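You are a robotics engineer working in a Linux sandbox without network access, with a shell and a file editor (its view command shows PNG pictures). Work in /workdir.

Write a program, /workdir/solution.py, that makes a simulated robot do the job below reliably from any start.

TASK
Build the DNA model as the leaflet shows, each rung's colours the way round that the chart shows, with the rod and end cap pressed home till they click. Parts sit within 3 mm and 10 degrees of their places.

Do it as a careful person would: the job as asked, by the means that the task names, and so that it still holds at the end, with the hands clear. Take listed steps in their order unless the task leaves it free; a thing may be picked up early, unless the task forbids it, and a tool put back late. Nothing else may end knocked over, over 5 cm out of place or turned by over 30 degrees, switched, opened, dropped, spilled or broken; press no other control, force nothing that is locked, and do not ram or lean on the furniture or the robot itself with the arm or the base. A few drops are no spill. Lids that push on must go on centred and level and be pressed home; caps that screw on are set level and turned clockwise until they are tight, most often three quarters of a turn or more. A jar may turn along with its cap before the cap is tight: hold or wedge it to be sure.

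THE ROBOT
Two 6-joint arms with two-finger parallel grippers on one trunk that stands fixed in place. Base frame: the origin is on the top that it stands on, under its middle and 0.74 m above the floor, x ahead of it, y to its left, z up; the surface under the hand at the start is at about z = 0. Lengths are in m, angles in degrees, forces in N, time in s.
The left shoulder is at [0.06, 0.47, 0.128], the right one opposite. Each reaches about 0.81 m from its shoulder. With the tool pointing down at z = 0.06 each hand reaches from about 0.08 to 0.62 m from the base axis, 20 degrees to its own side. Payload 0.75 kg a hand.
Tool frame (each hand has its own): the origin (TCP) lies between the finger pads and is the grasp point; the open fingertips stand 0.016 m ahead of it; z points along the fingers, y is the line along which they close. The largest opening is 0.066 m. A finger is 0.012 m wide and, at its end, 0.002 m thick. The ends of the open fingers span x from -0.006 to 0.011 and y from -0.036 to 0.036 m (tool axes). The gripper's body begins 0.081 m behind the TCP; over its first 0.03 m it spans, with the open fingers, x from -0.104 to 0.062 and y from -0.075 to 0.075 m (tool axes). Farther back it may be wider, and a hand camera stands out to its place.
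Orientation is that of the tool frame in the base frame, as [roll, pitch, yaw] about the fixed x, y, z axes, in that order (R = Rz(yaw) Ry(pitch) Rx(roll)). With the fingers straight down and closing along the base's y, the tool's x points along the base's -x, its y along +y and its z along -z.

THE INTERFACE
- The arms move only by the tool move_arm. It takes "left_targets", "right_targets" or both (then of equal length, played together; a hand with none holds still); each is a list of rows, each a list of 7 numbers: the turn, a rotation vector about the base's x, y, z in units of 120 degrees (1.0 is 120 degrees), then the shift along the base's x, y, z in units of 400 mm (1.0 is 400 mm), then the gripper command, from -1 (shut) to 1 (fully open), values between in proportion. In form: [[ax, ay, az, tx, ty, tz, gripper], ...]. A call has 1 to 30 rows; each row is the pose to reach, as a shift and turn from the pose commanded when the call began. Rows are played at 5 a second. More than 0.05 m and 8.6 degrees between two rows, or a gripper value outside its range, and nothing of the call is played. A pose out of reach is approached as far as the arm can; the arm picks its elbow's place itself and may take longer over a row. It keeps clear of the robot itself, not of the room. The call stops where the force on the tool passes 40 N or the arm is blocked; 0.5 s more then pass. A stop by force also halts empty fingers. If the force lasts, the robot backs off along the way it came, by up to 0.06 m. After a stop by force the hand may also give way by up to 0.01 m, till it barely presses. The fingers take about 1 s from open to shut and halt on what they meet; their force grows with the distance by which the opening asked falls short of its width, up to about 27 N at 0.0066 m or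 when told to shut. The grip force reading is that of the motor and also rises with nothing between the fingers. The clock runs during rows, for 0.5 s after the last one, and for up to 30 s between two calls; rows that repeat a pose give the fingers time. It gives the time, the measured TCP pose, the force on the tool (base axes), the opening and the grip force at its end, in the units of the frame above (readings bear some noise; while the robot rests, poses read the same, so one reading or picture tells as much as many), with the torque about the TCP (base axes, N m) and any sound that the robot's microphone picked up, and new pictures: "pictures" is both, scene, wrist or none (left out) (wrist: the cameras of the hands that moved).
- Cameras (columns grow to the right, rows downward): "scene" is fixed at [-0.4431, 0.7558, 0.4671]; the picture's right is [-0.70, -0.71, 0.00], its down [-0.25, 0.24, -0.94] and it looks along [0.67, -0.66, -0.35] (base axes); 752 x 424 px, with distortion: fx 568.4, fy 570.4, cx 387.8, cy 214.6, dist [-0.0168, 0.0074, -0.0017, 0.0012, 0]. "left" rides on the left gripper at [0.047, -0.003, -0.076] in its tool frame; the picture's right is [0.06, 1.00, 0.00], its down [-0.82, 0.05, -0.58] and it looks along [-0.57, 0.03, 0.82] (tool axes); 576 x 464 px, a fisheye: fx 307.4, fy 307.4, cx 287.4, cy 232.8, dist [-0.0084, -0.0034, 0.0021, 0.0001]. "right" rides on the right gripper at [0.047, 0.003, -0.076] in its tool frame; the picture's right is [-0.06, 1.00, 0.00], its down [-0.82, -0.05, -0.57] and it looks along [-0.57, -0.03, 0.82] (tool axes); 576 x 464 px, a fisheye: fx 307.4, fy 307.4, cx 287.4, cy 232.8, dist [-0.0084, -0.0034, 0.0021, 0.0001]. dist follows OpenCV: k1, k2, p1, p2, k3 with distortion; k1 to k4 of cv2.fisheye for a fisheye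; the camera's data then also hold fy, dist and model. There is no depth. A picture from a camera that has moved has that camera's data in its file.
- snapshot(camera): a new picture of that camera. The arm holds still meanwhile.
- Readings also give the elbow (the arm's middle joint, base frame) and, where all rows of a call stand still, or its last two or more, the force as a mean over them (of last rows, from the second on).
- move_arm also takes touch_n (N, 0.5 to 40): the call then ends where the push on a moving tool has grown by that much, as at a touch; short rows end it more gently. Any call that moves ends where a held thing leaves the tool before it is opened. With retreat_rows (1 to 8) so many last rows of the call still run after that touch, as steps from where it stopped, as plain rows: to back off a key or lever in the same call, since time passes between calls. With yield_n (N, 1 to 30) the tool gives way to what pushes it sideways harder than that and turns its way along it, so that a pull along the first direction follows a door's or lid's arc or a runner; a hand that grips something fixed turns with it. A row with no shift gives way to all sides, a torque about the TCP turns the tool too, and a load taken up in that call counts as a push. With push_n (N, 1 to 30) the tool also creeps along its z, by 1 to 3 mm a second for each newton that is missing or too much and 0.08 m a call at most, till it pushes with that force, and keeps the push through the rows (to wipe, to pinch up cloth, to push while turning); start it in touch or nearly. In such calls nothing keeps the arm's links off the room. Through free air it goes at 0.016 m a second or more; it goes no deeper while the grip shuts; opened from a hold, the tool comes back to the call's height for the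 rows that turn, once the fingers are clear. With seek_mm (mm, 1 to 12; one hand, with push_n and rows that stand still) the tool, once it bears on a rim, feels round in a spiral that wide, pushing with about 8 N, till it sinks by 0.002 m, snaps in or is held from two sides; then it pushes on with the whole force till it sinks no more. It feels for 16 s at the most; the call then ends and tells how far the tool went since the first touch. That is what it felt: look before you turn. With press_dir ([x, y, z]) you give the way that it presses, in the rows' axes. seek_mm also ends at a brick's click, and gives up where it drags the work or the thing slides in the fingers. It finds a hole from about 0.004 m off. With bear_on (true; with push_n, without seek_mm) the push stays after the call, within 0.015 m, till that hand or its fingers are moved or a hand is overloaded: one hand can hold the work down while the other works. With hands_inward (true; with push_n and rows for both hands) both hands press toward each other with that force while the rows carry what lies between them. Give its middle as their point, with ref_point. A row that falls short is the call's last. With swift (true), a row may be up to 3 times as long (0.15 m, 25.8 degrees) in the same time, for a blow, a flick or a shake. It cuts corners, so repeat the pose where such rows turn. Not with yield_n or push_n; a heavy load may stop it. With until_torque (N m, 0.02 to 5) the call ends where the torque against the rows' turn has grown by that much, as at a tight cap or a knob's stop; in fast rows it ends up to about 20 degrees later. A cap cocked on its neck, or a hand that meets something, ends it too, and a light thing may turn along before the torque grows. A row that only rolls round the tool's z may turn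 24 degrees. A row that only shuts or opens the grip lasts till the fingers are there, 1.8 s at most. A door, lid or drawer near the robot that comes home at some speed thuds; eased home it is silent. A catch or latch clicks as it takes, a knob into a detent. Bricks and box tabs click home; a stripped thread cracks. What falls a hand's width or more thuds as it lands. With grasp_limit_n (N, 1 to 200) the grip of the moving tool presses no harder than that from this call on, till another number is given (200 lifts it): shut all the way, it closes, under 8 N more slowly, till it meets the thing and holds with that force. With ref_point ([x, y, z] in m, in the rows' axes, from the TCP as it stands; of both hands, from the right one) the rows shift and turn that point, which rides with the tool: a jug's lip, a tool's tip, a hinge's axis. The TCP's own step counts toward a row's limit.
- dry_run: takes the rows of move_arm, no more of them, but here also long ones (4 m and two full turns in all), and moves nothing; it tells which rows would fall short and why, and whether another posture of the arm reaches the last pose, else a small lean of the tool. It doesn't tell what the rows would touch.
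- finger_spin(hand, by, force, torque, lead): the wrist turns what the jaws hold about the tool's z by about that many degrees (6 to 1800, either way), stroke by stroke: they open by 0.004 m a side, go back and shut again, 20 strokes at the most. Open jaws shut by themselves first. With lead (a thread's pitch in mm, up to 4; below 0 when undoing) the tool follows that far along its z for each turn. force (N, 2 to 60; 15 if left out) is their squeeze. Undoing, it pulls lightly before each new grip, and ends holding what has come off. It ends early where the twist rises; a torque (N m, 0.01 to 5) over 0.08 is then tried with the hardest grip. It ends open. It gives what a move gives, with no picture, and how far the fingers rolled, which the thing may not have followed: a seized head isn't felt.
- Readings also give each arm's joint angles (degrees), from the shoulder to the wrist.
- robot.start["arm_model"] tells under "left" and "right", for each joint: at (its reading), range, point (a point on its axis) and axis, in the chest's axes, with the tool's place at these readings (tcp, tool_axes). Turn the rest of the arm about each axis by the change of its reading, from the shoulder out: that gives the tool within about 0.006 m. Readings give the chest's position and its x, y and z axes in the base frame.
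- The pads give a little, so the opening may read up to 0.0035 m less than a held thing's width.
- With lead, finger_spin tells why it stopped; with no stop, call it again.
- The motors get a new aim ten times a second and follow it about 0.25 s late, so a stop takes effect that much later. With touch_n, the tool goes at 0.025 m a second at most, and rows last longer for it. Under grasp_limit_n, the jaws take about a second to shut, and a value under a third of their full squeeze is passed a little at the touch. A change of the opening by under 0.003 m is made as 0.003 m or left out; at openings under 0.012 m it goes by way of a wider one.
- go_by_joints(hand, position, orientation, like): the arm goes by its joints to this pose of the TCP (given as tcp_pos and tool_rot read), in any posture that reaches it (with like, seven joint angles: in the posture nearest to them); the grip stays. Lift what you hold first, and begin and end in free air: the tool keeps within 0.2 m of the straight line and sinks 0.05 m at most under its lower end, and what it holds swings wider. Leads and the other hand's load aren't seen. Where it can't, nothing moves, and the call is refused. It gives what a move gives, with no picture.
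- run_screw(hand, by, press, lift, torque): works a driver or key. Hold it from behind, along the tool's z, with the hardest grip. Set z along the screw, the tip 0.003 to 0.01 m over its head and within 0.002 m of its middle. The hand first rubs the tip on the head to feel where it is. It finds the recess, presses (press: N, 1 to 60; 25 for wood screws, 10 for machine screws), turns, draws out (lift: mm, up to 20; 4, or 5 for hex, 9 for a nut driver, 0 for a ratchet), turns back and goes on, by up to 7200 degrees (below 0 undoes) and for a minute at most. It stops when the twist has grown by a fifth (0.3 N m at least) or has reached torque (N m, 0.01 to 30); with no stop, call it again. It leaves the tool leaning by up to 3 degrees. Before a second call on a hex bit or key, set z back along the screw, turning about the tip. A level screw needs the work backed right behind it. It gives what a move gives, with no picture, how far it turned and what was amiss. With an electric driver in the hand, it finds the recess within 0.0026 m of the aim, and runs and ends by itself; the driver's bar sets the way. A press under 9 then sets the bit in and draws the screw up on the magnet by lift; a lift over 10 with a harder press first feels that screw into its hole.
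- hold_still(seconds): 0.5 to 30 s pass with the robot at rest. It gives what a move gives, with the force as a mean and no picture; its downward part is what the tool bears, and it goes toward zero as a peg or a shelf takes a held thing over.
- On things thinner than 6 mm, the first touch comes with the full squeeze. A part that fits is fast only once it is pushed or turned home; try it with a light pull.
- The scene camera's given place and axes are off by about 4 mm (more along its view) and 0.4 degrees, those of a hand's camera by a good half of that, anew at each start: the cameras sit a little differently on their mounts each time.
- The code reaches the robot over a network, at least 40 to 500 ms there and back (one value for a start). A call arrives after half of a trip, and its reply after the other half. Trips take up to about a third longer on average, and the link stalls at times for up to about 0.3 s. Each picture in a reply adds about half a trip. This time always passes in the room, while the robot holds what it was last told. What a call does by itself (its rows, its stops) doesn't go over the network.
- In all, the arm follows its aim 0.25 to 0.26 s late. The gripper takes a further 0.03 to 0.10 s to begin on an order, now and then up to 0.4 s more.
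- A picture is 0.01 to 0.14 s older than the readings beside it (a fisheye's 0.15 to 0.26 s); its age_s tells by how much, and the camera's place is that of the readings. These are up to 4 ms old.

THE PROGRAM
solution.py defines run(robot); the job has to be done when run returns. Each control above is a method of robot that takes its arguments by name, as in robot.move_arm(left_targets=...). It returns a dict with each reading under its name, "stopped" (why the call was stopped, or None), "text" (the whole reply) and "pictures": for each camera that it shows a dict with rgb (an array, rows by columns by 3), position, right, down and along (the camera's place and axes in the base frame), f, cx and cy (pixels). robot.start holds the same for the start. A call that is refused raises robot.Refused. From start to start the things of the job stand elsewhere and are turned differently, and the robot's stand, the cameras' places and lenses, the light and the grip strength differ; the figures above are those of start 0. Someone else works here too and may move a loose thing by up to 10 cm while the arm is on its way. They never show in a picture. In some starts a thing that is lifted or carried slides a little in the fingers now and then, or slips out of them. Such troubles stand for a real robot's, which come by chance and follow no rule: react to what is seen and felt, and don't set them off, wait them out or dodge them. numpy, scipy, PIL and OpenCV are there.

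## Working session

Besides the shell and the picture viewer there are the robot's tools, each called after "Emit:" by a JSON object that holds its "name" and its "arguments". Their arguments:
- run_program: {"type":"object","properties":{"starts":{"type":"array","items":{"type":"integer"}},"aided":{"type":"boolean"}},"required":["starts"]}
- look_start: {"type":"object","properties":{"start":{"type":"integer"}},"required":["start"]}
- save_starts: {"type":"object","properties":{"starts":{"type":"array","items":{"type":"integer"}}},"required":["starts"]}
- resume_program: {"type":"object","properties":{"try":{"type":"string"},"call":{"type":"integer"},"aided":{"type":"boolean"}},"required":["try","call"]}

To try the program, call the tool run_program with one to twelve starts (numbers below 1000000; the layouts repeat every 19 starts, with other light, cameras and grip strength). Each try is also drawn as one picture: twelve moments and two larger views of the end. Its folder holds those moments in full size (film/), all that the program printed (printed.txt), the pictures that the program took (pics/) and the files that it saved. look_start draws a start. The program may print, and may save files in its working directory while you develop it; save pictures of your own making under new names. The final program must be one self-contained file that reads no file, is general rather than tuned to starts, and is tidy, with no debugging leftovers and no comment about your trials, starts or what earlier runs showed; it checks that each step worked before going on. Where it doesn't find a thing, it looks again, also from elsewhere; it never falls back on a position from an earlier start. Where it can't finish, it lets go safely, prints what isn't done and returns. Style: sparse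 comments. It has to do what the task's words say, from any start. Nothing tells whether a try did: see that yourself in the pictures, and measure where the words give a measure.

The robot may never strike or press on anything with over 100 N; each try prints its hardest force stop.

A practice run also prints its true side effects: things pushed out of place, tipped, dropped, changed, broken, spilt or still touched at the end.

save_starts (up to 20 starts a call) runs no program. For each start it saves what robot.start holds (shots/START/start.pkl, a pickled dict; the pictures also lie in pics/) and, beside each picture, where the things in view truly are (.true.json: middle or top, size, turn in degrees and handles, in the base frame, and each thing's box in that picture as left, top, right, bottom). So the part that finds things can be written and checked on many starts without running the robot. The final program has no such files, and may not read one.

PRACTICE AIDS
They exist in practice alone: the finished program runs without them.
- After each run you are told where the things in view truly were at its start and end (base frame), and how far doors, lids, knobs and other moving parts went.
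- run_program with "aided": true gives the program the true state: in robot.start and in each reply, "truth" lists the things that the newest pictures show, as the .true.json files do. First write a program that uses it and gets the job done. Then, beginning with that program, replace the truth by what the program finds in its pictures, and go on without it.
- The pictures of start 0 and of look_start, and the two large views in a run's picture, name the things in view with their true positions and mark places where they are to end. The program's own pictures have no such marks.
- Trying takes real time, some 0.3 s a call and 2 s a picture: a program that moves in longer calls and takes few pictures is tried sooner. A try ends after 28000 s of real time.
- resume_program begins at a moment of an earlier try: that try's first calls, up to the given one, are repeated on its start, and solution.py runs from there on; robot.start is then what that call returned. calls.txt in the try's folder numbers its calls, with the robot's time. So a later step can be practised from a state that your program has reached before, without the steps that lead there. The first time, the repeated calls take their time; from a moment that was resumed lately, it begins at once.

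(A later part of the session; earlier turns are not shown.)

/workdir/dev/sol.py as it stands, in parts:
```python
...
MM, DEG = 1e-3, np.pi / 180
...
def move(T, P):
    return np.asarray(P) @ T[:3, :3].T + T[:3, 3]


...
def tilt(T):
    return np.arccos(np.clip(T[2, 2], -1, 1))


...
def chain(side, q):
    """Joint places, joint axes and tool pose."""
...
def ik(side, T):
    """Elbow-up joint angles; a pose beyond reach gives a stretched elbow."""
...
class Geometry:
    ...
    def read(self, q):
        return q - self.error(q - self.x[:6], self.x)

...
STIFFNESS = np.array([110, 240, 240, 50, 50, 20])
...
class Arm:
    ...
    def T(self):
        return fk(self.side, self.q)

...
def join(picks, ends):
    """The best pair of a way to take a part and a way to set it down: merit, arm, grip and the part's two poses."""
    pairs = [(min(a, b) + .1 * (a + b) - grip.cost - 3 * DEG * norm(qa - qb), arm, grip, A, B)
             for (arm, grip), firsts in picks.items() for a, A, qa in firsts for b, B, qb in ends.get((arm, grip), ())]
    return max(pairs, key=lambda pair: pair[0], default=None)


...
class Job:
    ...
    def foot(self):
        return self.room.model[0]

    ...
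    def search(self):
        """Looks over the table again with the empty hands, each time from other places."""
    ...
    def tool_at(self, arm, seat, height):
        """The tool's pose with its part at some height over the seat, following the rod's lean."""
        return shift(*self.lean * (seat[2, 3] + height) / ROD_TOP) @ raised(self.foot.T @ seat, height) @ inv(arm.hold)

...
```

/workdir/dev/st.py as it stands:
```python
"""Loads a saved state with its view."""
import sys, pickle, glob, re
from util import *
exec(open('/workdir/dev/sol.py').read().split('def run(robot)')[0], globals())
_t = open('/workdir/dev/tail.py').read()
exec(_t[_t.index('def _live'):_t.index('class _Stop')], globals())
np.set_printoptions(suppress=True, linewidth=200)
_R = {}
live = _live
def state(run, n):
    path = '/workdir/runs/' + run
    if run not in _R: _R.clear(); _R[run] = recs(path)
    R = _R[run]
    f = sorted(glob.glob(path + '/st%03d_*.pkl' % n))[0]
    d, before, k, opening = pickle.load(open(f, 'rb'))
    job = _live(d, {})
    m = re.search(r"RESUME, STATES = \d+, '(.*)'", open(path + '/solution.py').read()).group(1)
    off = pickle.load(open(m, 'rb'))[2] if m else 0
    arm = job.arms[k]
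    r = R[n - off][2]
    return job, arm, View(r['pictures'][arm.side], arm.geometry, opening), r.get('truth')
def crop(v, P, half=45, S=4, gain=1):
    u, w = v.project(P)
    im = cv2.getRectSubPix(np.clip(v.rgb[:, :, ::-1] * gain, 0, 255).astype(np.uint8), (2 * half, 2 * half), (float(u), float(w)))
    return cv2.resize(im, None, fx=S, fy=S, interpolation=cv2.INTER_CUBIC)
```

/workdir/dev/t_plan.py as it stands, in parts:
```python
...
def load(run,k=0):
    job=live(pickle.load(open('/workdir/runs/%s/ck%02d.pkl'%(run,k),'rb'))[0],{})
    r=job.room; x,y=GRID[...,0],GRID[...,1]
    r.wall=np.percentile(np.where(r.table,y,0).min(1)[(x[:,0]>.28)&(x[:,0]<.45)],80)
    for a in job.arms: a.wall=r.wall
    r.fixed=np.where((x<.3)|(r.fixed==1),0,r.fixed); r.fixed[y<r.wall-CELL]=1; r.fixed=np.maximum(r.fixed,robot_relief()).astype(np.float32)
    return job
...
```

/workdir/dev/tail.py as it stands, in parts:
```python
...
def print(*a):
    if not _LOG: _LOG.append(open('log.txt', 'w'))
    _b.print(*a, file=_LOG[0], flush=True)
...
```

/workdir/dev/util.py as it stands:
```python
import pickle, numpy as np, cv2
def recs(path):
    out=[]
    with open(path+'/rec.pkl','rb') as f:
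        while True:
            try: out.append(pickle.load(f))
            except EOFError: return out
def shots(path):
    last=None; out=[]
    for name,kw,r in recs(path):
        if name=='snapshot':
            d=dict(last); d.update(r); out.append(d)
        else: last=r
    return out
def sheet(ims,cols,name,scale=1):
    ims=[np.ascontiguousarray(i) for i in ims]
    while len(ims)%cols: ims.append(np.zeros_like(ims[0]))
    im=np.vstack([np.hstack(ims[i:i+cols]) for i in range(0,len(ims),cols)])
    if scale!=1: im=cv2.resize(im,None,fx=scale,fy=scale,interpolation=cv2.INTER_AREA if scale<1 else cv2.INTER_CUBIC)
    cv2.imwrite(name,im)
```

```bash
cd /workdir; for s in 118 112; do echo == $s; grep -vE 'REPLY' runs/062_start$s/log.txt | cut -c1-130 | awk '/STEP 0/{f=1} f' | grep -v press | sed -n '2,3p;11,70p'; done
```

```text
== 118
  plan plate ends 15 merit 13
  move plate right (0, 112, (22, 0, 24)) [ 0.384 -0.343  0.026] [0.377 0.042 0.011] True
   glide right 8 [0.1 0.2 0.9] 0.49 [-4.1  0.7  0.3] [-0.23  0.39 -0.28  0.06 -0.1  -0.2 ]
   glide right 4 [-2.7 -0.7 -1. ] 0.61 [ 1.  -1.1  1.8] [ 0.25  0.44  0.33  0.13  0.1  -0.2 ]
   glide right 5 [-0.9 -0.4  0. ] 0.36 [-0.3 -0.6  1.8] [ 0.27  0.42  0.33  0.05 -0.1   0.03]
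   opening 0.0019 [-0.9  0.1  0.9  0.2 -0.1 -0.4]
   glide right 45 [1.2 2.2 1.2] 0.49 [-0.8 -0.2 -2.6] [ 0.08 -0.4  -0.33  0.11  0.1  -0.03]
   glide right 220 [0.6 0.6 0.6] 0.26 [-2.1 -1.8 -2.7] [ 0.27  0.45 -0.33 -0.13  0.07  0.2 ]
   65 fit foot share 0.79 157 [-2.5 -1.2 -0.7 -0.  -0.  -0.1]
   65 fit plate share 0.62 16 [-1.7 -0.5 -0.4 -0.1  0.6 -0. ]
   HOLD plate True [ 0.1 -0.5 -0.2  0.1  0.5 -0.1]
   glide right 49 [-3.8 -1.8 -4.1] 0.4 [ 5.   6.5 -0.5] [ 0.27 -0.87  0.33 -0.13 -0.1  -0.09]
   glide right 7 [-0.3  0.8 -0.1] 0.39 [ 5.9  5.8 -1. ] [ 0.27 -0.83  0.28 -0.03 -0.09  0.2 ]
   glide right 9 [1.1 1.5 1.9] 0.34 [ 0.7 -0.9  0.9] [ 0.24  0.87  0.12  0.13 -0.04 -0.2 ]
   69 fit foot share 0.75 107 [-0.2 -0.1 -0.1 -0.   0.   0.2]
   69 fit plate share 0.91 21 [-0.2 -0.3  0.4 -0.2  1.3  0. ]
   HOLD plate True [-0.2 -0.7 -0.1  0.3  1.8 -0.1]
   SIGHT plate [ 1.  -1.1 19.6 -0.3  1.1 -0.3]
   glide right 3 [0.6 1.7 2.5] 0.38 [-3.2 -6.1 -0.4] [ 0.27  0.88 -0.33 -0.13  0.1   0.2 ]
   71 fit foot share 0.77 102 [-0.1  0.3 -0.2 -0.1  0.  -0.1]
   71 fit plate share 1.00 23 [ 0.2 -0.1  0.7 -0.1  0.7  0. ]
   HOLD plate True [-0.5 -0.7  0.4  0.3  2.5 -0.2]
   SIGHT plate [ 1.4 -0.9 15.1 -0.4  0.8 -0.1]
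   glide right 2 [-0.1 -0.8 -0.2] 0.16 [-2.3 -3.6 -0.2] [ 0.25  0.82 -0.2  -0.09  0.03  0.2 ]
   73 fit foot share 0.84 97 [-0.   0.1 -0.1 -0.1  0.  -0. ]
   73 fit plate share 0.94 16 [ 0.6  0.1  0.4  0.  -0.9  0. ]
   HOLD plate True [-0.4 -0.7  1.2  0.3  1.6 -0.1]
   SIGHT plate [-1.  -0.1 13.7  0.1 -0.8  0.1]
   glide right 2 [-0.  -2.1 -3.1] 0.63 [ 4.4  7.4 -0.6] [-0.27 -0.79  0.33  0.13  0.04 -0.2 ]
   75 fit foot share 0.76 94 [ 0.  -0.3 -0.2 -0.1  0.   0.2]
   75 fit plate share 0.94 15 [ 0.4  0.   0.1  0.  -0.9  0. ]
   HOLD plate True [-0.3 -0.7  1.6  0.3  0.7 -0.1]
   SIGHT plate [-2.5 -0.1 15.5  0.3 -0.4 -0.4]
   glide right 5 [-0.9  0.2 -0.5] 0.31 [ 4.4  6.6 -1.7] [-0.19 -0.88  0.33 -0.02 -0.1  -0.11]
   77 fit foot share 0.67 83 [-0.2  0.2 -0.  -0.   0.  -0. ]
   77 fit plate share 0.96 24 [ 0.4 -0.1  0.4 -0.  -0.3  0. ]
   HOLD plate True [-0.4 -0.7  2.1  0.3  0.4 -0.1]
   SIGHT plate [-0.3  0.4 12.8 -0.5 -0.1  0. ]
   glide right 9 [-2.5 -2.  -8. ] 0.89 [ 1.3  0.3 10.8] [ 0.47  1.24  1.04 -0.51 -0.4   0.41]
   stir 1.5 [2.5 2.  8. ]
   stir 2.5 [1.3 2.4 7.6]
   stir 3.5 [0.5 1.6 6. ]
   SINK plate [0.8 1.6 5.6]
   82 fit foot share 0.74 88 [ 0.  -0.3 -0.1 -0.   0.  -0.1]
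   82 fit plate share 0.96 24 [-0.6 -0.1  0.4 -0.1  0.8 -0. ]
   HOLD plate True [-0.  -0.9  2.2  0.4  1.2 -0.2]
   SIGHT plate [-3.4  0.3 10.  -0.   1.6  0.3]
   glide right 31 [0.2 2.  1.6] 0.44 [-0.5 -0.9 -3.7] [-0.18 -0.82 -0.33 -0.12  0.1   0.2 ]
   85 fit foot share 0.79 154 [ 0.6  0.1 -0.7 -0.  -0.  -0.2]
   85 fit plate share 0.96 23 [ 0.7  0.   1.1 -0.   0.4  0. ]
   HOLD plate True [-0.4 -0.8  3.4  0.4  1.6 -0.1]
   glide right 49 [-1.6 -2.3 -3.2] 0.46 [ 5.3  6.8 -0.7] [ 0.25 -0.88  0.33  0.12 -0.1  -0.2 ]
   glide right 6 [ 0.5  0.7 -0.4] 0.3 [5.  6.  0.3] [ 0.15 -0.8   0.22  0.13 -0.07 -0.2 ]
   glide right 9 [1.1 0.4 2.3] 0.26 [0.8 1.3 1.6] [-0.27  0.88  0.15  0.13  0.06 -0.2 ]
   89 fit foot share 0.77 96 [-0.4  0.2 -0.1 -0.1  0.   0.2]
   89 fit plate share 0.96 22 [ 0.  -0.1  0.3 -0.   0.5 -0. ]
   HOLD plate True [-0.6 -0.9  3.6  0.4  2.1 -0.2]
   SIGHT plate [ 0.1 -1.3 19.2 -0.1  0.6 -0.5]
   glide right 2 [1.  2.4 2.8] 0.46 [-5.2 -5.9 -0.5] [-0.19  0.88 -0.33 -0.13  0.1  -0.11]
   91 fit foot share 0.85 100 [ 0.1  0.3 -0.3 -0.1  0.  -0.1]
   91 fit plate share 1.00 21 [ 0.2  0.   0.2  0.  -0.4  0. ]
   HOLD plate True [-0.6 -0.8  3.9  0.4  1.8 -0.2]
== 112
  plan plate ends 15 merit 0
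  move plate right (0, 107, (22, 0, 24)) [ 0.258 -0.466  0.026] [ 0.236 -0.053  0.011] True
   glide right 45 [-1.4  0.6  0.6] 0.41 [ 0.1 -0.4 -1.8] [ 0.27 -0.23 -0.33 -0.13  0.1   0.2 ]
   glide right 80 [ 1.  -0.3 -1.2] 0.38 [ 0.5 -1.2 -2.5] [ 0.02 -0.19 -0.24  0.08 -0.09 -0.05]
   glide right 37 [-1.3 -2.6 -2.3] 0.52 [ 0.6 -0.5  2.3] [ 0.27  0.69  0.33 -0.03 -0.05  0.14]
   63 fit foot share 0.70 160 [ 1.8 -0.5  0.  -0.   0.   0. ]
   63 fit plate share 0.92 22 [-2.7 -0.5 -0.2 -0.1  1.5 -0.1]
   HOLD plate True [ 1.2 -0.5 -0.8  0.1  1.3 -0.1]
   glide right 52 [-1.8  0.4 -2. ] 0.18 [ 1.9  3.8 -0.5] [-0.15 -0.62  0.33  0.07 -0.1  -0.12]
   glide right 4 [-0.   1.5  2. ] 0.4 [ 0.1 -1.2  0.4] [ 0.27  0.63  0.23 -0.02 -0.07  0.2 ]
   glide right 7 [ 0.5 -1.3 -1.1] 0.17 [ 0.5 -0.1  2. ] [ 0.19  0.64  0.33  0.07 -0.1   0.12]
   67 fit foot share 0.84 113 [ 0.7  0.9  0.2 -0.   0.  -0. ]
   67 fit plate share 0.96 23 [ 0.1 -0.   0.1 -0.   0.1 -0. ]
   HOLD plate True [ 1.2 -0.5 -0.7  0.1  1.4 -0.1]
   SIGHT plate [-0.6  0.5 22.8 -0.2 -0.  -0.1]
   glide right 6 [-0.2  0.   2. ] 0.15 [0.5 0.7 1.6] [ 0.27  0.58  0.28 -0.13  0.03  0.2 ]
   69 fit foot share 0.87 101 [ 0.4  0.1  0.3 -0.  -0.  -0. ]
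   69 fit plate share 1.00 24 [ 0.1 -0.   0.1  0.  -0.1 -0. ]
   HOLD plate True [ 1.2 -0.5 -0.5  0.1  1.3 -0.1]
   SIGHT plate [-0.1  0.6 14.8 -0.2 -0.2 -0.1]
   glide right 2 [ 1.2 -0.   0.3] 0.58 [0.1 0.7 1.3] [0.14 0.53 0.24 0.09 0.   0.11]
   71 fit foot share 0.81 95 [-0.2 -0.5  0.9 -0.   0.   0.2]
   71 fit plate share 1.00 20 [ 0.  -0.   0.3 -0.   0.3  0. ]
   HOLD plate True [ 1.1 -0.5 -0.3  0.2  1.6 -0.1]
   SIGHT plate [-0.2 -0.8 13.   0.4  0.3  0.1]
   glide right 1 [0.5 1.1 0.2] 0.27 [-1.5 -3.6 -0.5] [-0.27  0.67 -0.33  0.13  0.1  -0.2 ]
   73 fit foot share 0.77 86 [ 0.   0.4  0.4 -0.  -0.  -0.2]
   73 fit plate share 1.00 24 [ 0.2  0.   0.2  0.  -0.2 -0. ]
   HOLD plate True [ 1.1 -0.5 -0.   0.1  1.4 -0.1]
   SIGHT plate [ 0.5  0.8 12.4 -0.  -0.3 -0.2]
   glide right 1 [ 0.1 -0.6 -0.6] 0.14 [-0.5 -0.4  2.3] [ 0.21  0.59  0.33  0.13 -0.08 -0.2 ]
   75 fit foot share 0.84 91 [-0.2 -0.1  0.5 -0.  -0.  -0. ]
   75 fit plate share 1.00 17 [ 0.2 -0.   0.1  0.  -0.4 -0. ]
   HOLD plate True [ 1.1 -0.6  0.2  0.1  1.  -0.1]
   SIGHT plate [-1.   0.2 12.6  0.  -0.3 -0.1]
   glide right 9 [-1.1 -3.9 -6.1] 0.86 [-1.2 -1.3  7.7] [ 0.15  1.04  1.    0.29 -0.26 -0.5 ]
   stir 1.5 [1.1 3.9 6.1]
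   stir 2.5 [1.2 2.5 5.3]
   stir 3.5 [1.  1.6 5.1]
   SINK plate [1.1 1.6 4.8]
   80 fit foot share 0.86 96 [ 0.4  0.   0.5 -0.  -0.   0. ]
   80 fit plate share 1.00 24 [-0.4 -0.   0.9 -0.   1.1  0. ]
   HOLD plate True [ 1.2 -0.6  0.7  0.2  2.  -0.1]
   SIGHT plate [-3.1  0.9  9.7 -0.3  1.8  0. ]
   glide right 31 [-0.5 -1.5 -0.5] 0.34 [-0.3  0.4 -1.9] [-0.19 -0.67 -0.06 -0.13 -0.1   0.2 ]
   83 fit foot share 0.72 154 [-1.4 -0.9  0.4 -0.   0.   0.1]
   83 fit plate share 0.96 23 [ 0.  -0.1  0.4 -0.1  0.7 -0. ]
   HOLD plate True [ 1.  -0.6  0.9  0.2  2.8 -0.2]
   glide right 51 [-0.6  0.8 -1.3] 0.41 [ 1.4  4.6 -1.4] [-0.22 -0.54  0.23  0.11 -0.03 -0.2 ]
   glide right 3 [0.7 0.4 0.8] 0.33 [-0.4 -1.5  0.6] [ 0.27  0.67  0.06 -0.06 -0.06  0.01]
   glide right 8 [-0.3  0.8  0.9] 0.19 [-0.2  0.8  0.9] [ 0.27  0.66  0.28 -0.11 -0.08  0.2 ]
   87 fit foot share 0.81 96 [ 0.9  0.8  0.6 -0.  -0.   0. ]
   87 fit plate share 1.00 23 [ 0.3  0.   0.2  0.  -0.4 -0. ]
   HOLD plate True [ 1.  -0.6  1.3  0.2  2.4 -0.2]
   SIGHT plate [ 1.5  2.  20.6  0.1 -0.6  0. ]
   glide right 4 [ 0.7 -0.  -0.2] 0.2 [0.6 0.3 1.5] [ 0.2   0.68  0.33  0.13 -0.1   0.05]
   89 fit foot share 0.81 90 [ 0.3  0.   0.4 -0.  -0.  -0.1]
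   89 fit plate share 1.00 17 [ 0.2  0.   0.1  0.  -0.2 -0. ]
   HOLD plate True [ 1.  -0.6  1.5  0.2  2.2 -0.2]
   SIGHT plate [ 0.  -0.  17.3  0.2 -0.4  0.1]
   glide right 4 [ 0.6 -0.8 -0.5] 0.35 [-0.1  0.5  1.2] [-0.27  0.64  0.33  0.07 -0.1  -0.2 ]
   91 fit foot share 0.80 96 [-0.4 -0.1  0.9 -0.   0.   0.3]
```

```bash
cd /workdir; grep -vE 'REPLY|glide|press' runs/062_start350017/log.txt | cut -c1-130 | awk '/STEP 0/{f=1} f' | grep -E 'SINK|SIGHT|CHECK|THERE|TRUE|TROUBLE|move|EARLY|REGRIP|opening| 0 \[' | tail -48; echo; grep -vE 'REPLY|glide|press' runs/062_start112/log.txt | cut -c1-130 | awk '/STEP 0/{f=1} /STEP 1/{f=0} f' | tail -32
```

```text
   SIGHT plate [ 5.5  2.7 26.  -0.1 -0.2  0. ]
   SIGHT plate [ 3.   0.9 26.3 -0.1 -0.1  0.4]
   SIGHT plate [ 2.6  0.1 21.4  0.3  0.1  0.3]
   SIGHT plate [ 1.9 -0.1 21.6  0.1  0.4  0.2]
   SIGHT plate [ 3.8  1.1 20.3  0.4  0.1 -0.3]
   SINK plate [ 0.6 -0.4 -3.4]
   SINK plate [0.7 0.2 0.3]
   SIGHT plate [ 4.   0.6  5.  -0.1 -0.  -0.7]
   182 fit plate share 0.00 0 [ -6.1   1.  -11.3   0.    1.2  -0.1]
   186 fit plate share 0.00 0 [ -6.4   0.9 -11.3   0.    1.6  -0.1]
   SIGHT plate [ 4.6 -0.8 27.8 -0.4 -0.3  0.5]
   SIGHT plate [ 3.9  0.1 23.1  0.   0.  -0. ]
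   190 fit plate share 0.00 0 [ -5.2   1.  -11.2  -0.    0.   -0. ]
   SIGHT plate [ 4.6 -0.2 17.7 -0.  -0.1 -0.3]
   SIGHT plate [ 3.6 -0.1 19.3  0.2  0.1  0.2]
   194 fit plate share 0.00 0 [ -5.2   1.  -11.2   0.   -0.    0. ]
   SIGHT plate [ 2.9 -0.3 19.9  0.2  0.3 -0.1]
   SINK plate [-0.5  0.1 -2. ]
   SINK plate [ 0.2  0.1 -0. ]
   199 fit plate share 0.00 0 [ -5.2   1.  -11.2  -0.   -0.    0. ]
   SIGHT plate [ 3.9  0.2  4.7 -0.2 -0.3  0.1]
   202 fit plate share 0.00 0 [ -6.1   1.  -11.3   0.    1.3  -0.1]
   SIGHT plate [ 6.7  3.4 28.  -0.1 -0.2  0.4]
   SIGHT plate [ 5.2  1.5 23.9 -0.   0.1 -0. ]
   210 fit plate share 0.00 0 [ -4.2   1.  -11.8   0.    0.7  -0.1]
   SIGHT plate [ 2.4 -2.3 16.8 -0.  -0.3  0. ]
   212 fit plate share 0.00 0 [ -5.    1.  -11.3  -0.    0.   -0. ]
   SIGHT plate [ 3.3 -1.8 17.4 -0.1 -0.1  0.1]
   214 fit plate share 0.00 0 [ -6.3   0.9 -11.3   0.    1.5  -0.1]
   SIGHT plate [ 5.3 -1.  18.4 -0.3 -0.2 -0.1]
   SINK plate [ 2.6 -0.9 -1.6]
   SINK plate [0.7 1.8 2.3]
   SIGHT plate [2.  1.  7.2 0.  0.1 0. ]
   SINK plate [10.2  4.5 26.6]
   230 fit plate share 0.14 0 [ 0.7  0.1  0.5 -0.6 -0.1  0. ]
   230 fit plate share 0.19 0 [-0.   1.  -3.   7.3  4.1  0.1]
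   230 fit plate share 0.18 0 [-1.7 -1.  -1.  -4.5 -0.5  0. ]
   230 fit plate share 0.19 0 [ 0.   0.4  4.   6.5 -6.7  0.5]
   230 fit plate share 0.57 0 [ 0.4  2.2 10.6  7.8 -0.8 -0.3]
   230 fit plate share 0.12 0 [-1.3  0.4  9.1 11.6  9.2 -0.9]
   230 fit plate share 0.33 0 [-1.3 -0.1  4.4 -6.5  1.   1.1]
   THERE plate 0.182 0.172
  TROUBLE plate it is not on the model
TRUE foot [0.256, -0.023] 107 | 
  TROUBLE plate it is not in sight
TRUE foot [0.256, -0.023] 107 | 
  TROUBLE plate it is not in sight
TRUE foot [0.256, -0.023] 107 | 

   828 fit foot share 0.84 90 [-0.   0.2  0.4 -0.  -0.   0.1]
   828 fit plate share 1.00 14 [ 0.1 -0.   0.1  0.  -0.3 -0. ]
   HOLD plate True [-0.7 -0.6  2.6  0.2  0.7 -0.1]
   SIGHT plate [-0.3 -0.1 11.7 -0.  -0.5  0. ]
   829 fit foot share 0.80 86 [ 0.1 -0.2  0.5 -0.  -0.  -0. ]
   829 fit plate share 1.00 11 [ 0.1  0.  -0.1  0.  -0.4  0. ]
   HOLD plate True [-0.6 -0.6  2.6  0.2  0.3 -0.1]
   SIGHT plate [-0.  -0.3 11.4 -0.  -0.9  0. ]
   stir 1.5 [0.1 1.7 3.5]
   stir 2.5 [0.5 1.3 3.3]
   SINK plate [-0.1  0.   2.8]
   stir 1.5 [1.  2.2 6. ]
   SINK plate [0.2 1.  4.9]
   835 fit foot share 0.78 74 [ 0.3  0.2  0.6 -0.  -0.  -0.2]
   835 fit plate share 0.79 11 [-0.3 -0.   0.5 -0.   1.4 -0. ]
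   HOLD plate True [-0.8 -0.6  2.7  0.2  1.7 -0.2]
   SIGHT plate [-2.5  0.5  4.3  0.1  2.2  0.8]
   stir 1.5 [0.7 2.2 5.7]
   stir 2.5 [0.8 2.4 5.6]
   stir 3.5 [0.8 2.3 5.6]
   SINK plate [0.1 1.5 5.5]
   844 fit foot share 0.85 136 [-2.2 -1.9  0.5  0.   0.   0.3]
   844 fit plate share 0.76 0 [-5.9  1.   2.2 -0.4  8.2 -0.3]
   844 fit plate share 0.25 0 [-4.3  1.   3.5  5.4  0.4  0.3]
   844 fit plate share 0.72 0 [-5.6  0.3  1.  -3.5  7.8 -0.5]
   844 fit plate share 0.75 0 [-5.9  1.2  2.6  0.6  8.8  0.3]
   844 fit plate share 0.71 0 [-5.   0.1  0.7 -4.1  6.3 -1.8]
   844 fit plate share 0.74 0 [-6.3  0.6  3.5  0.8  8.4 -0.2]
   844 fit plate share 0.75 0 [-6.3  0.5  3.3  0.1  8.5 -0.2]
   THERE plate 0.154 0.173
   CHECK plate [-5.   0.1  0.7 -4.1  6.3 -1.8] False
TRUE foot [0.193, -0.038] 73 | nam:z11,a0,t9,d46
```

```bash
cd /workdir; cat > dev/plchk.py <<'E'
import glob,re,sys,numpy as np
np.set_printoptions(suppress=True,linewidth=200)
good=[];
for pat in sys.argv[1:]:
  for f in sorted(glob.glob('/workdir/runs/%s_start*/log.txt'%pat)):
    L=open(f).read()
    m=re.search(r'STEP 0 .*?(?=STEP 1|\Z)',L,re.S)
    if not m: continue
    cs=re.findall(r'CHECK plate \[(.*?)\]',m[0]); 
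    if not cs: continue
    tr=re.findall(r'nam:z(\d+),a(\d+),t(\d+),d(\d+)',L[m.start():])
    v=[np.array(c.split(),float) for c in cs]
    ok=tr and int(tr[0][0])==11 and 44<=int(tr[0][3])<=48 and int(tr[0][2])<8
    if ok: good.append(v[-1])
    if not ok or len(v)>1 or abs(v[-1][0])>2.5 or abs(v[-1][1])>1.5 or abs(v[-1][4])>2.5: print(f.split('/')[-2],ok,tr[:1],v)
g=np.array(good); print(len(g)); print(np.percentile(g,[0,2,50,98,100],axis=0).round(1))
E
python3 dev/plchk.py '04?' '05?' '06?'
```

```text
050_start80 False [('11', '180', '9', '46')] [array([ 0.8,  0.1, -1.9, -0.9,  0.2, -0.4])]
051_start85 True [('11', '180', '0', '45')] [array([ 1.3,  2.5, 10.1,  1.5,  0.1,  0.3]), array([ 0.2, -0.5, -0.6,  1.3, -0.3, -0. ])]
051_start90 True [('11', '0', '0', '46')] [array([-6.2, -0.2,  4.8,  1.1,  8.8, -0.4]), array([-0.4, -0.7, -0.6, -0.4, -0.4, -0.4])]
051_start91 True [('11', '0', '2', '46')] [array([ 5.9, -0.1,  4.8,  1.4, -9.1,  0.2]), array([-1. , -0.5, -0.7,  1.4,  0.2, -0. ])]
051_start92 True [('11', '0', '3', '47')] [array([ 2.1,  0.1,  4.3,  8. , -8.1,  0.2]), array([-0.8, -0.6, -0.6,  3.4, -0. , -0.2])]
052_start204 False [('11', '0', '8', '44')] [array([-0.5, -0.8, -0.2, -5. ,  0.2, -0. ])]
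052_start205 True [('11', '0', '0', '46')] [array([ 2. , -0.6,  4.5,  1.4, -8.4,  0.1]), array([-0.7, -0.9, -0.6,  0.1, -0.6, -0.5])]
052_start96 False [('11', '180', '8', '47')] [array([-0.6,  0.1, -0.1,  8. ,  0.2, -0.1])]
052_start99 False [('11', '180', '8', '48')] [array([-5.4,  0.3,  5. ,  0.6,  8.8, -0.5]), array([-4.2, -0.3,  4.7,  0.3,  7.6, -1. ]), array([-0.6,  0.5,  0. ,  8.3, -0.2, -0.2])]
053_start210 True [('11', '180', '0', '45')] [array([-3.1, -0.3,  5.1,  1.1,  8.4, -0.5]), array([-0. , -0.5, -0.6, -0.6,  0.2, -0.2])]
053_start217 True [('11', '180', '0', '46')] [array([-5.5,  0.2,  5. ,  1.3,  8. , -0.8]), array([-0.5, -0.6, -0.6, -0.6, -0.4, -0.3])]
055_start222 True [('11', '1', '0', '45')] [array([-4.9,  0.2,  4.6,  0.7,  9. ,  0. ]), array([ 0.6, -0.4, -1.1,  0.3, -0.1,  0.1])]
055_start232 True [('11', '180', '0', '46')] [array([-6.1, -0.6,  5.4,  1.6,  8.8, -0.3]), array([-0.3, -0.9, -0.8, -0.3,  0.2, -0.1])]
055_start236 False [('11', '180', '8', '48')] [array([-5.9,  0.1,  5. ,  0.9,  8.3, -0.7]), array([-0.6,  0.3, -0.2,  8.4, -0.1, -0.2])]
055_start239 False [('11', '180', '8', '47')] [array([-0.3,  0.5, -0.2,  8.5,  0.1, -0. ])]
061_start313 [] [] [array([ 1.2,  2.6, -0.7, -4.1,  0.4,  0.5])]
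062_start112 False [('11', '1', '9', '46')] [array([ 0.3,  0.7,  0.1,  5.1, -8.3, -0.3]), array([-4.1,  0.2,  4.7,  1.6,  7.9,  0.1]), array([-5. ,  0.1,  0.7, -4.1,  6.3, -1.8])]
062_start115 True [('11', '181', '0', '45')] [array([-6.3, -0.2,  5.5,  1.1,  9.2, -0.2]), array([ 0.2, -1.1, -0.3,  0.1, -0. ,  0.4])]
062_start116 True [('11', '181', '0', '46')] [array([-7.1, -0.3,  5. ,  2.4,  8.3,  0.4]), array([-6. ,  0.1,  4.7,  1.1,  8.2, -0.4]), array([ 0.2, -0.9, -0.8, -0.2, -0.9, -0.1])]
112
[[-1.1 -1.4 -2.3 -7.2 -1.1 -0.6]
 [-1.  -1.2 -1.9 -5.1 -1.  -0.6]
 [ 0.  -0.5 -0.8 -0.3 -0.1 -0. ]
 [ 0.8  0.9  0.2  6.   0.9  0.5]
 [ 1.2  1.1  0.3  8.3  1.8  0.7]]
```

```bash
cd /workdir; grep -vE 'REPLY|glide|press' runs/062_start350017/log.txt | cut -c1-130 | awk '/STEP 0/{f=1} f' | grep -E 'SINK|CHECK|THERE|TRUE|TROUBLE|move|EARLY|REGRIP|opening|HOLD' | awk '!/HOLD/ || (NR%3==0)' | head -40; python3 - <<'E'
import cv2,glob,numpy as np
fs=sorted(glob.glob('/workdir/runs/062_start350017/ov*.jpg'))
ns=[int(f[-9:-6]) for f in fs]; print(ns)
pick=[f for f,n in zip(fs,ns) if n in (62,)]+[fs[len(fs)*k//6] for k in (2,3,4,5)]+[fs[-1]]
ims=[cv2.putText(cv2.resize(cv2.imread(f),(576,464)),f[-11:],(10,30),0,1,(0,0,255),2) for f in pick[:6]]
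cv2.imwrite('/workdir/pics/q1.png',np.vstack([np.hstack(ims[:3]),np.hstack(ims[3:6])]))
E
```

```text
  move plate right (0, 99, (-22, 0, 24)) [ 0.265 -0.449  0.026] [ 0.303 -0.011  0.011] True
   opening 0.0018 [-0.3  0.2  0.3 -0.1 -0.2  0.1]
   HOLD plate True [-0.2 -0.8  0.9 -0.1 -3.4 -0.3]
   HOLD plate True [-0.1 -0.9  1.6 -0.4 -5.2 -0.2]
   SINK plate [0.1 0.  6.6]
   HOLD plate True [ 0.1 -0.9  2.8 -0.4 -4.9 -0.1]
   HOLD plate True [ 0.1 -0.9  2.9 -0.4 -4.3 -0. ]
   SINK plate [0.5 0.8 7.4]
   HOLD plate True [ 0.3 -1.   4.1 -0.4 -6.  -0. ]
   HOLD plate True [ 0.1 -0.9  3.4 -0.4 -3.  -0. ]
   HOLD plate True [ 0.2 -1.   3.7 -0.5 -3.1  0. ]
   SINK plate [-1.4  2.3  8.7]
   HOLD plate True [ 0.3 -1.1  4.6 -0.5 -4.4  0. ]
   HOLD plate True [ 0.2 -1.   4.1 -0.5 -2.3  0.1]
   SINK plate [-0.8  2.9  8.8]
   EARLY 0.0033757603856512455
   HOLD plate True [ 0.  -1.   3.3 -0.3 -6.6 -0.1]
   HOLD plate False [ 0.5 -0.5  3.9  0.  -6.2  0.2]
   SINK plate [1.2 1.5 0.1]
   SINK plate [1.7 2.4 2.9]
   HOLD plate False [ 0.5 -0.5  3.9  0.  -6.2  0.2]
   HOLD plate False [ 0.5 -0.5  3.9  0.  -6.2  0.2]
   SINK plate [ 0.6 -0.4 -3.4]
   SINK plate [0.7 0.2 0.3]
   HOLD plate False [ 0.5 -0.5  3.9  0.  -6.2  0.2]
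   HOLD plate False [ 0.5 -0.5  3.9  0.  -6.2  0.2]
   SINK plate [-0.5  0.1 -2. ]
   SINK plate [ 0.2  0.1 -0. ]
   HOLD plate False [ 0.5 -0.5  3.9  0.  -6.2  0.2]
   HOLD plate False [ 0.5 -0.5  3.9  0.  -6.2  0.2]
   SINK plate [ 2.6 -0.9 -1.6]
   SINK plate [0.7 1.8 2.3]
   SINK plate [10.2  4.5 26.6]
   THERE plate 0.182 0.172
  TROUBLE plate it is not on the model
TRUE foot [0.256, -0.023] 107 | 
  TROUBLE plate it is not in sight
TRUE foot [0.256, -0.023] 107 | 
  TROUBLE plate it is not in sight
TRUE foot [0.256, -0.023] 107 | 
[53, 62, 66, 68, 70, 72, 74, 79, 82, 86, 88, 90, 92, 94, 99, 102, 106, 108, 110, 112, 114, 119, 122, 126, 128, 130, 132, 134, 139, 142, 146, 148, 150, 152, 154, 159, 162, 166, 168, 170, 172, 174, 179, 182, 186, 188, 190, 192, 194, 199, 202, 206, 208, 210, 212, 214, 219, 230]
```

View /workdir/pics/q1.png

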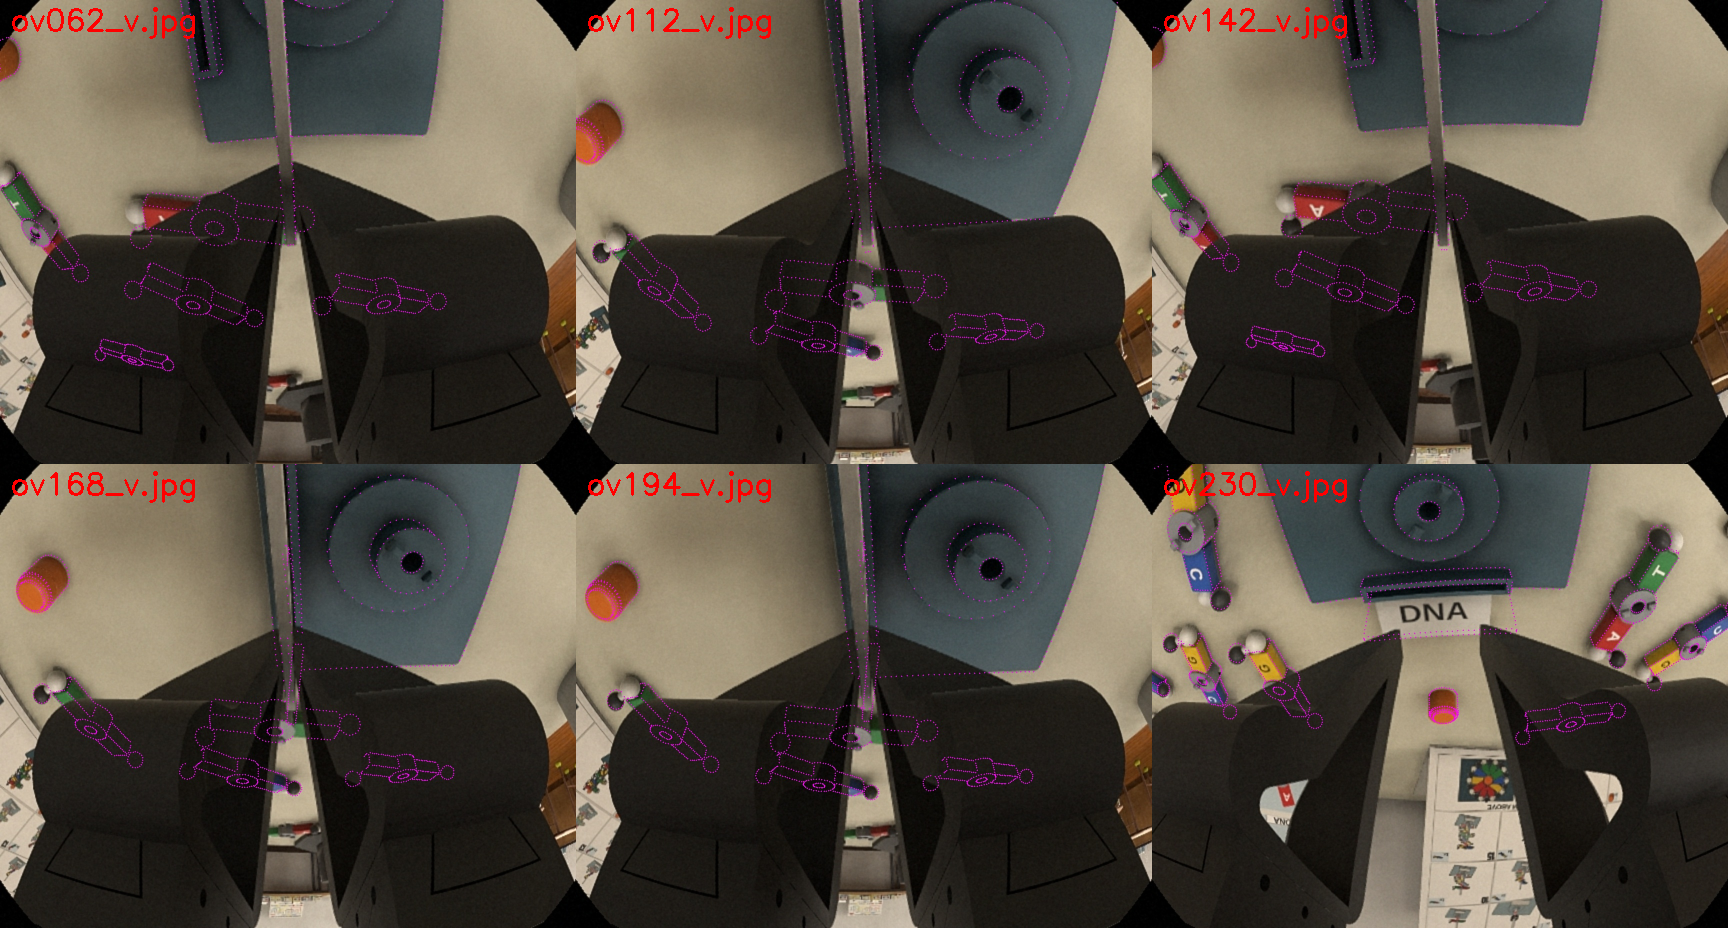

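```bash
cd /workdir/dev; cat > coupl.py <<'E'
from st import *
import os
for f in sorted(glob.glob('/workdir/runs/06[12]_start*/log.txt')+glob.glob('/workdir/runs/05[2-5]_start*/log.txt')):
    run=f.split('/')[-2]; L=open(f).read().split('\n'); n=None; shown=set()
    for i,l in enumerate(L):
        m=re.match(r'\s+(\d+) fit (plate|rod) ',l)
        if m: n,kind=int(m[1]),m[2]
        if 'STEP 2' in l: break
        if 'stir 1.5' in l and kind not in shown:
            shown.add(kind)
            d=np.array(l.split('[')[1].split(']')[0].split(),float)
            if d[2]<5: continue
            job=live(pickle.load(open('/workdir/runs/%s/st%03d_v.pkl'%(run,n),'rb'))[0],{})
            arm=[a for a in job.arms if a.held]
            if not arm: continue
            arm=arm[0]; T=job.tool_at(arm,job.seat,9*MM if kind=='plate' else 18*MM); q=ik(arm.side,T)
            places,axes,_=chain(arm.side,q); P=(T@arm.hold)[:3,3]
            Jp=np.cross(axes,P-places).T; Jt=np.cross(axes,T[:3,3]-places).T
            c=Jt@(Jp[2]/STIFFNESS)
            print(run,kind,arm.pinch.name,'seen',d,'predicted',(c/c[2]*d[2]).round(1),'mm/N %.2f'%(c[2]/MM))
E
python3 coupl.py
```

```text
052_start204 rod (0, 44, (0, 0, 42)) seen [-0.2  1.5  6.2] predicted [0.9 2.2 6.2] mm/N 1.72
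052_start208 plate (0, 90, (-12, 0, 24)) seen [1.  1.4 5.6] predicted [0.9 1.4 5.6] mm/N 1.51
052_start208 rod (0, 44, (0, 0, 42)) seen [0.1 2.4 5.4] predicted [0.9 2.  5.4] mm/N 1.57
052_start209 plate (0, 90, (-12, 0, 24)) seen [-0.2 -0.1  6.5] predicted [0.6 2.1 6.5] mm/N 1.31
052_start94 plate (0, 90, (-12, 0, 24)) seen [-0.4  1.1  5.5] predicted [0.8 1.3 5.5] mm/N 1.51
052_start96 rod (0, 44, (0, 0, 42)) seen [-0.3  1.7  6.5] predicted [1.2 2.2 6.5] mm/N 1.69
052_start99 plate (0, 112, (22, 0, 24)) seen [1.3 1.5 5.8] predicted [1.3 2.2 5.8] mm/N 2.14
053_start213 rod (0, 44, (0, 0, 42)) seen [-0.   2.6  7.9] predicted [1.6 1.6 7.9] mm/N 2.36
053_start217 plate (0, 112, (22, 0, 24)) seen [0.6 0.  6.4] predicted [3.1 3.8 6.4] mm/N 1.10
053_start217 rod (0, 44, (0, 0, 42)) seen [0.4 1.8 5.6] predicted [1.8 1.8 5.6] mm/N 1.29
055_start222 plate (0, 112, (22, 0, 24)) seen [ 1.7 -1.5  5.2] predicted [1.  2.4 5.2] mm/N 1.62
055_start222 rod (0, 44, (0, 0, 42)) seen [0.7 1.8 5.8] predicted [0.9 2.2 5.8] mm/N 1.56
055_start239 rod (0, 44, (0, 0, 42)) seen [0.9 1.1 5.8] predicted [1.4 1.4 5.8] mm/N 1.99
055_start258 rod (0, 44, (0, 0, 42)) seen [0.7 2.7 6.6] predicted [1.6 1.6 6.6] mm/N 1.97
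055_start277 plate (0, 112, (22, 0, 24)) seen [1.6 1.7 6.1] predicted [1.7 2.4 6.1] mm/N 1.67
061_start313 plate (0, 90, (0, 0, 24)) seen [0.8 0.2 6.3] predicted [1.  2.1 6.3] mm/N 1.40
061_start313 rod (0, 44, (0, 0, 42)) seen [-1.2  2.8  5.8] predicted [1.4 2.  5.8] mm/N 1.45
061_start350017 plate (0, 99, (-22, 0, 24)) seen [-0.8  1.3  5.9] predicted [0.9 1.8 5.9] mm/N 1.56
062_start111 plate (0, 90, (-12, 0, 24)) seen [0.2 0.9 5.4] predicted [0.3 1.6 5.4] mm/N 1.46
062_start111 rod (0, 44, (0, 0, 42)) seen [0.5 2.7 7.9] predicted [0.5 3.  7.9] mm/N 1.75
062_start112 plate (0, 107, (22, 0, 24)) seen [1.1 3.9 6.1] predicted [1.7 3.9 6.1] mm/N 1.32
062_start116 plate (0, 117, (12, 0, 24)) seen [-0.5  2.1  6.1] predicted [1.5 3.5 6.1] mm/N 1.63
062_start118 plate (0, 112, (22, 0, 24)) seen [2.5 2.  8. ] predicted [1.8 3.  8. ] mm/N 2.14
062_start313 plate (0, 90, (0, 0, 24)) seen [2.3 2.5 6.8] predicted [1.1 2.1 6.8] mm/N 1.40
062_start350017 plate (0, 99, (-22, 0, 24)) seen [ 0.3 -1.1  6.6] predicted [1.  2.3 6.6] mm/N 1.58
```

```bash
cd /workdir/dev; cat > ptilt.py <<'E'
from st import *
for f in sorted(sum((glob.glob('/workdir/runs/%s_start*/log.txt'%p) for p in sys.argv[1:]),[])):
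    run=f.split('/')[-2]; L=open(f).read().split('\n'); out=[]; R=None
    for i,l in enumerate(L):
        if 'STEP 1' in l: break
        m=re.match(r'\s+(\d+) fit plate ',l)
        if m and 'HOLD' in L[i+1] and len(out)<9:
            n=int(m[1]); job,arm,v,truth=state(run,n)
            t=[t for t in truth or [] if 'plate' in t['name']]; ft=[t for t in truth or [] if 'foot' in t['name']]
            if not t or not arm.held: continue
            t=t[0]; c=move(arm.held.T,(0,0,.017))-job.foot.p
            d=(c-(np.array(t['centre'])-np.array(ft[0]['centre'])*(1,1,0)))@arm.held.T[:3,:3]/MM if ft else np.zeros(3)
            out.append('%d/%d x%+.0f z%+.0f'%(round(tilt(arm.held.T)/DEG),t['tilt'],d[0],d[2])); name=arm.pinch.name
    if out: print(run,name,' | '.join(out))
E
python3 ptilt.py 062 061 055
```

```text
055_start222 (0, 112, (22, 0, 24)) 1/0 x+2 z+2 | 0/0 x+1 z+1
055_start223 (0, 75, (12, 0, 24)) 1/1 x+0 z-1
055_start224 (0, 90, (-22, 0, 24)) 2/1 x+1 z-1
055_start225 (0, 90, (-12, 0, 24)) 2/3 x+1 z+2
055_start227 (0, 99, (-22, 0, 24)) 1/1 x+2 z+0
055_start228 (0, 90, (-12, 0, 24)) 0/0 x-0 z-1
055_start232 (0, 112, (22, 0, 24)) 0/0 x+2 z+2 | 1/0 x+2 z+1
055_start236 (0, 112, (22, 0, 24)) 1/0 x+0 z+1 | 0/1 x-0 z+0
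055_start239 (0, 112, (22, 0, 24)) 1/0 x-0 z-0
055_start258 (0, 112, (22, 0, 24)) 1/1 x+1 z+0
055_start277 (0, 112, (22, 0, 24)) 1/0 x+1 z+1
061_start313 (0, 90, (0, 0, 24)) 0/0 x-1 z+0
061_start315 (0, 112, (22, 0, 24)) 2/0 x+1 z+1
061_start350017 (0, 99, (-22, 0, 24)) 3/0 x-0 z+1 | 3/3 x-0 z+3
062_start110 (0, 90, (-22, 0, 24)) 2/1 x-0 z-0 | 0/0 x+0 z-1 | 0/0 x+1 z-2 | 0/0 x+1 z-1 | 0/1 x+0 z-2 | 0/1 x+1 z-1 | 0/0 x+1 z-1
062_start111 (0, 90, (-12, 0, 24)) 1/1 x+1 z+0 | 0/1 x+1 z-1 | 0/0 x+1 z+1 | 0/1 x+0 z+1 | 0/1 x-0 z+2 | 0/1 x-0 z+2 | 9/9 x+1 z+4 | 0/1 x+0 z+5 | 0/1 x+1 z+5
062_start112 (0, 107, (22, 0, 24)) 2/1 x-0 z+0 | 0/1 x+1 z+1 | 0/1 x+1 z+1 | 1/1 x+1 z+0 | 0/2 x+2 z+0 | 0/1 x+1 z+1 | 2/2 x+2 z+1 | 1/1 x+1 z+2 | 1/1 x+2 z+2
062_start113 (0, 90, (-12, 0, 24)) 0/1 x-1 z-1 | 0/1 x-1 z-0 | 0/1 x-0 z-1 | 1/2 x-1 z-1 | 0/1 x-0 z-1 | 0/1 x-0 z-0 | 0/2 x+0 z-1
062_start114 (0, 90, (-12, 0, 24)) 1/1 x-0 z-1 | 1/1 x+1 z+1 | 0/2 x+1 z+0 | 0/2 x-0 z+1 | 1/1 x+0 z+0 | 0/3 x+1 z+0 | 0/2 x+0 z+1
062_start115 (0, 112, (22, 0, 24)) 1/0 x+1 z+1 | 0/1 x+2 z+2 | 0/1 x+1 z+1 | 0/1 x+2 z+1 | 0/1 x+1 z+1 | 1/8 x+1 z-3 | 1/0 x+0 z+1 | 1/1 x+1 z+1 | 1/1 x+2 z+1
062_start116 (0, 117, (12, 0, 24)) 1/1 x-1 z-2 | 0/0 x-1 z-3 | 2/1 x+0 z-2 | 0/1 x+0 z-2 | 1/2 x-0 z-1 | 1/3 x+1 z-2 | 2/8 x+1 z-3 | 1/7 x+1 z-1 | 0/6 x+1 z-1
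062_start117 (0, 112, (22, 0, 24)) 1/0 x-1 z-0 | 1/1 x-0 z-1 | 0/1 x+0 z-1 | 0/0 x-0 z-1 | 0/0 x+0 z-1 | 0/0 x+0 z-1 | 0/0 x-0 z-1
062_start118 (0, 112, (22, 0, 24)) 1/0 x+0 z+0 | 1/1 x+1 z+1 | 1/2 x+1 z+1 | 1/3 x+2 z+2 | 0/2 x+2 z+2 | 1/1 x+3 z+2 | 2/2 x+2 z+1 | 1/1 x+2 z+3 | 1/1 x+3 z+3
062_start313 (0, 90, (0, 0, 24)) 0/0 x-1 z+2 | 0/0 x-1 z+2 | 0/0 x-0 z+2 | 0/0 x-0 z+1 | 0/0 x-0 z+1 | 0/0 x-1 z+1 | 3/1 x+1 z-0 | 4/3 x-1 z+1 | 1/0 x-0 z+1
062_start315 (0, 112, (22, 0, 24)) 1/0 x+0 z-0 | 0/1 x-1 z-0 | 0/1 x-1 z+0 | 0/1 x-1 z-0 | 0/1 x-0 z-0 | 1/1 x-0 z-0 | 0/1 x-1 z-0
062_start350017 (0, 99, (-22, 0, 24)) 4/1 x-0 z+2 | 2/3 x+2 z+3 | 0/5 x+1 z+3 | 0/5 x+1 z+3 | 0/5 x+1 z+3 | 0/4 x+2 z+3 | 2/4 x+2 z+5 | 0/5 x+1 z+4 | 1/5 x+1 z+4
```

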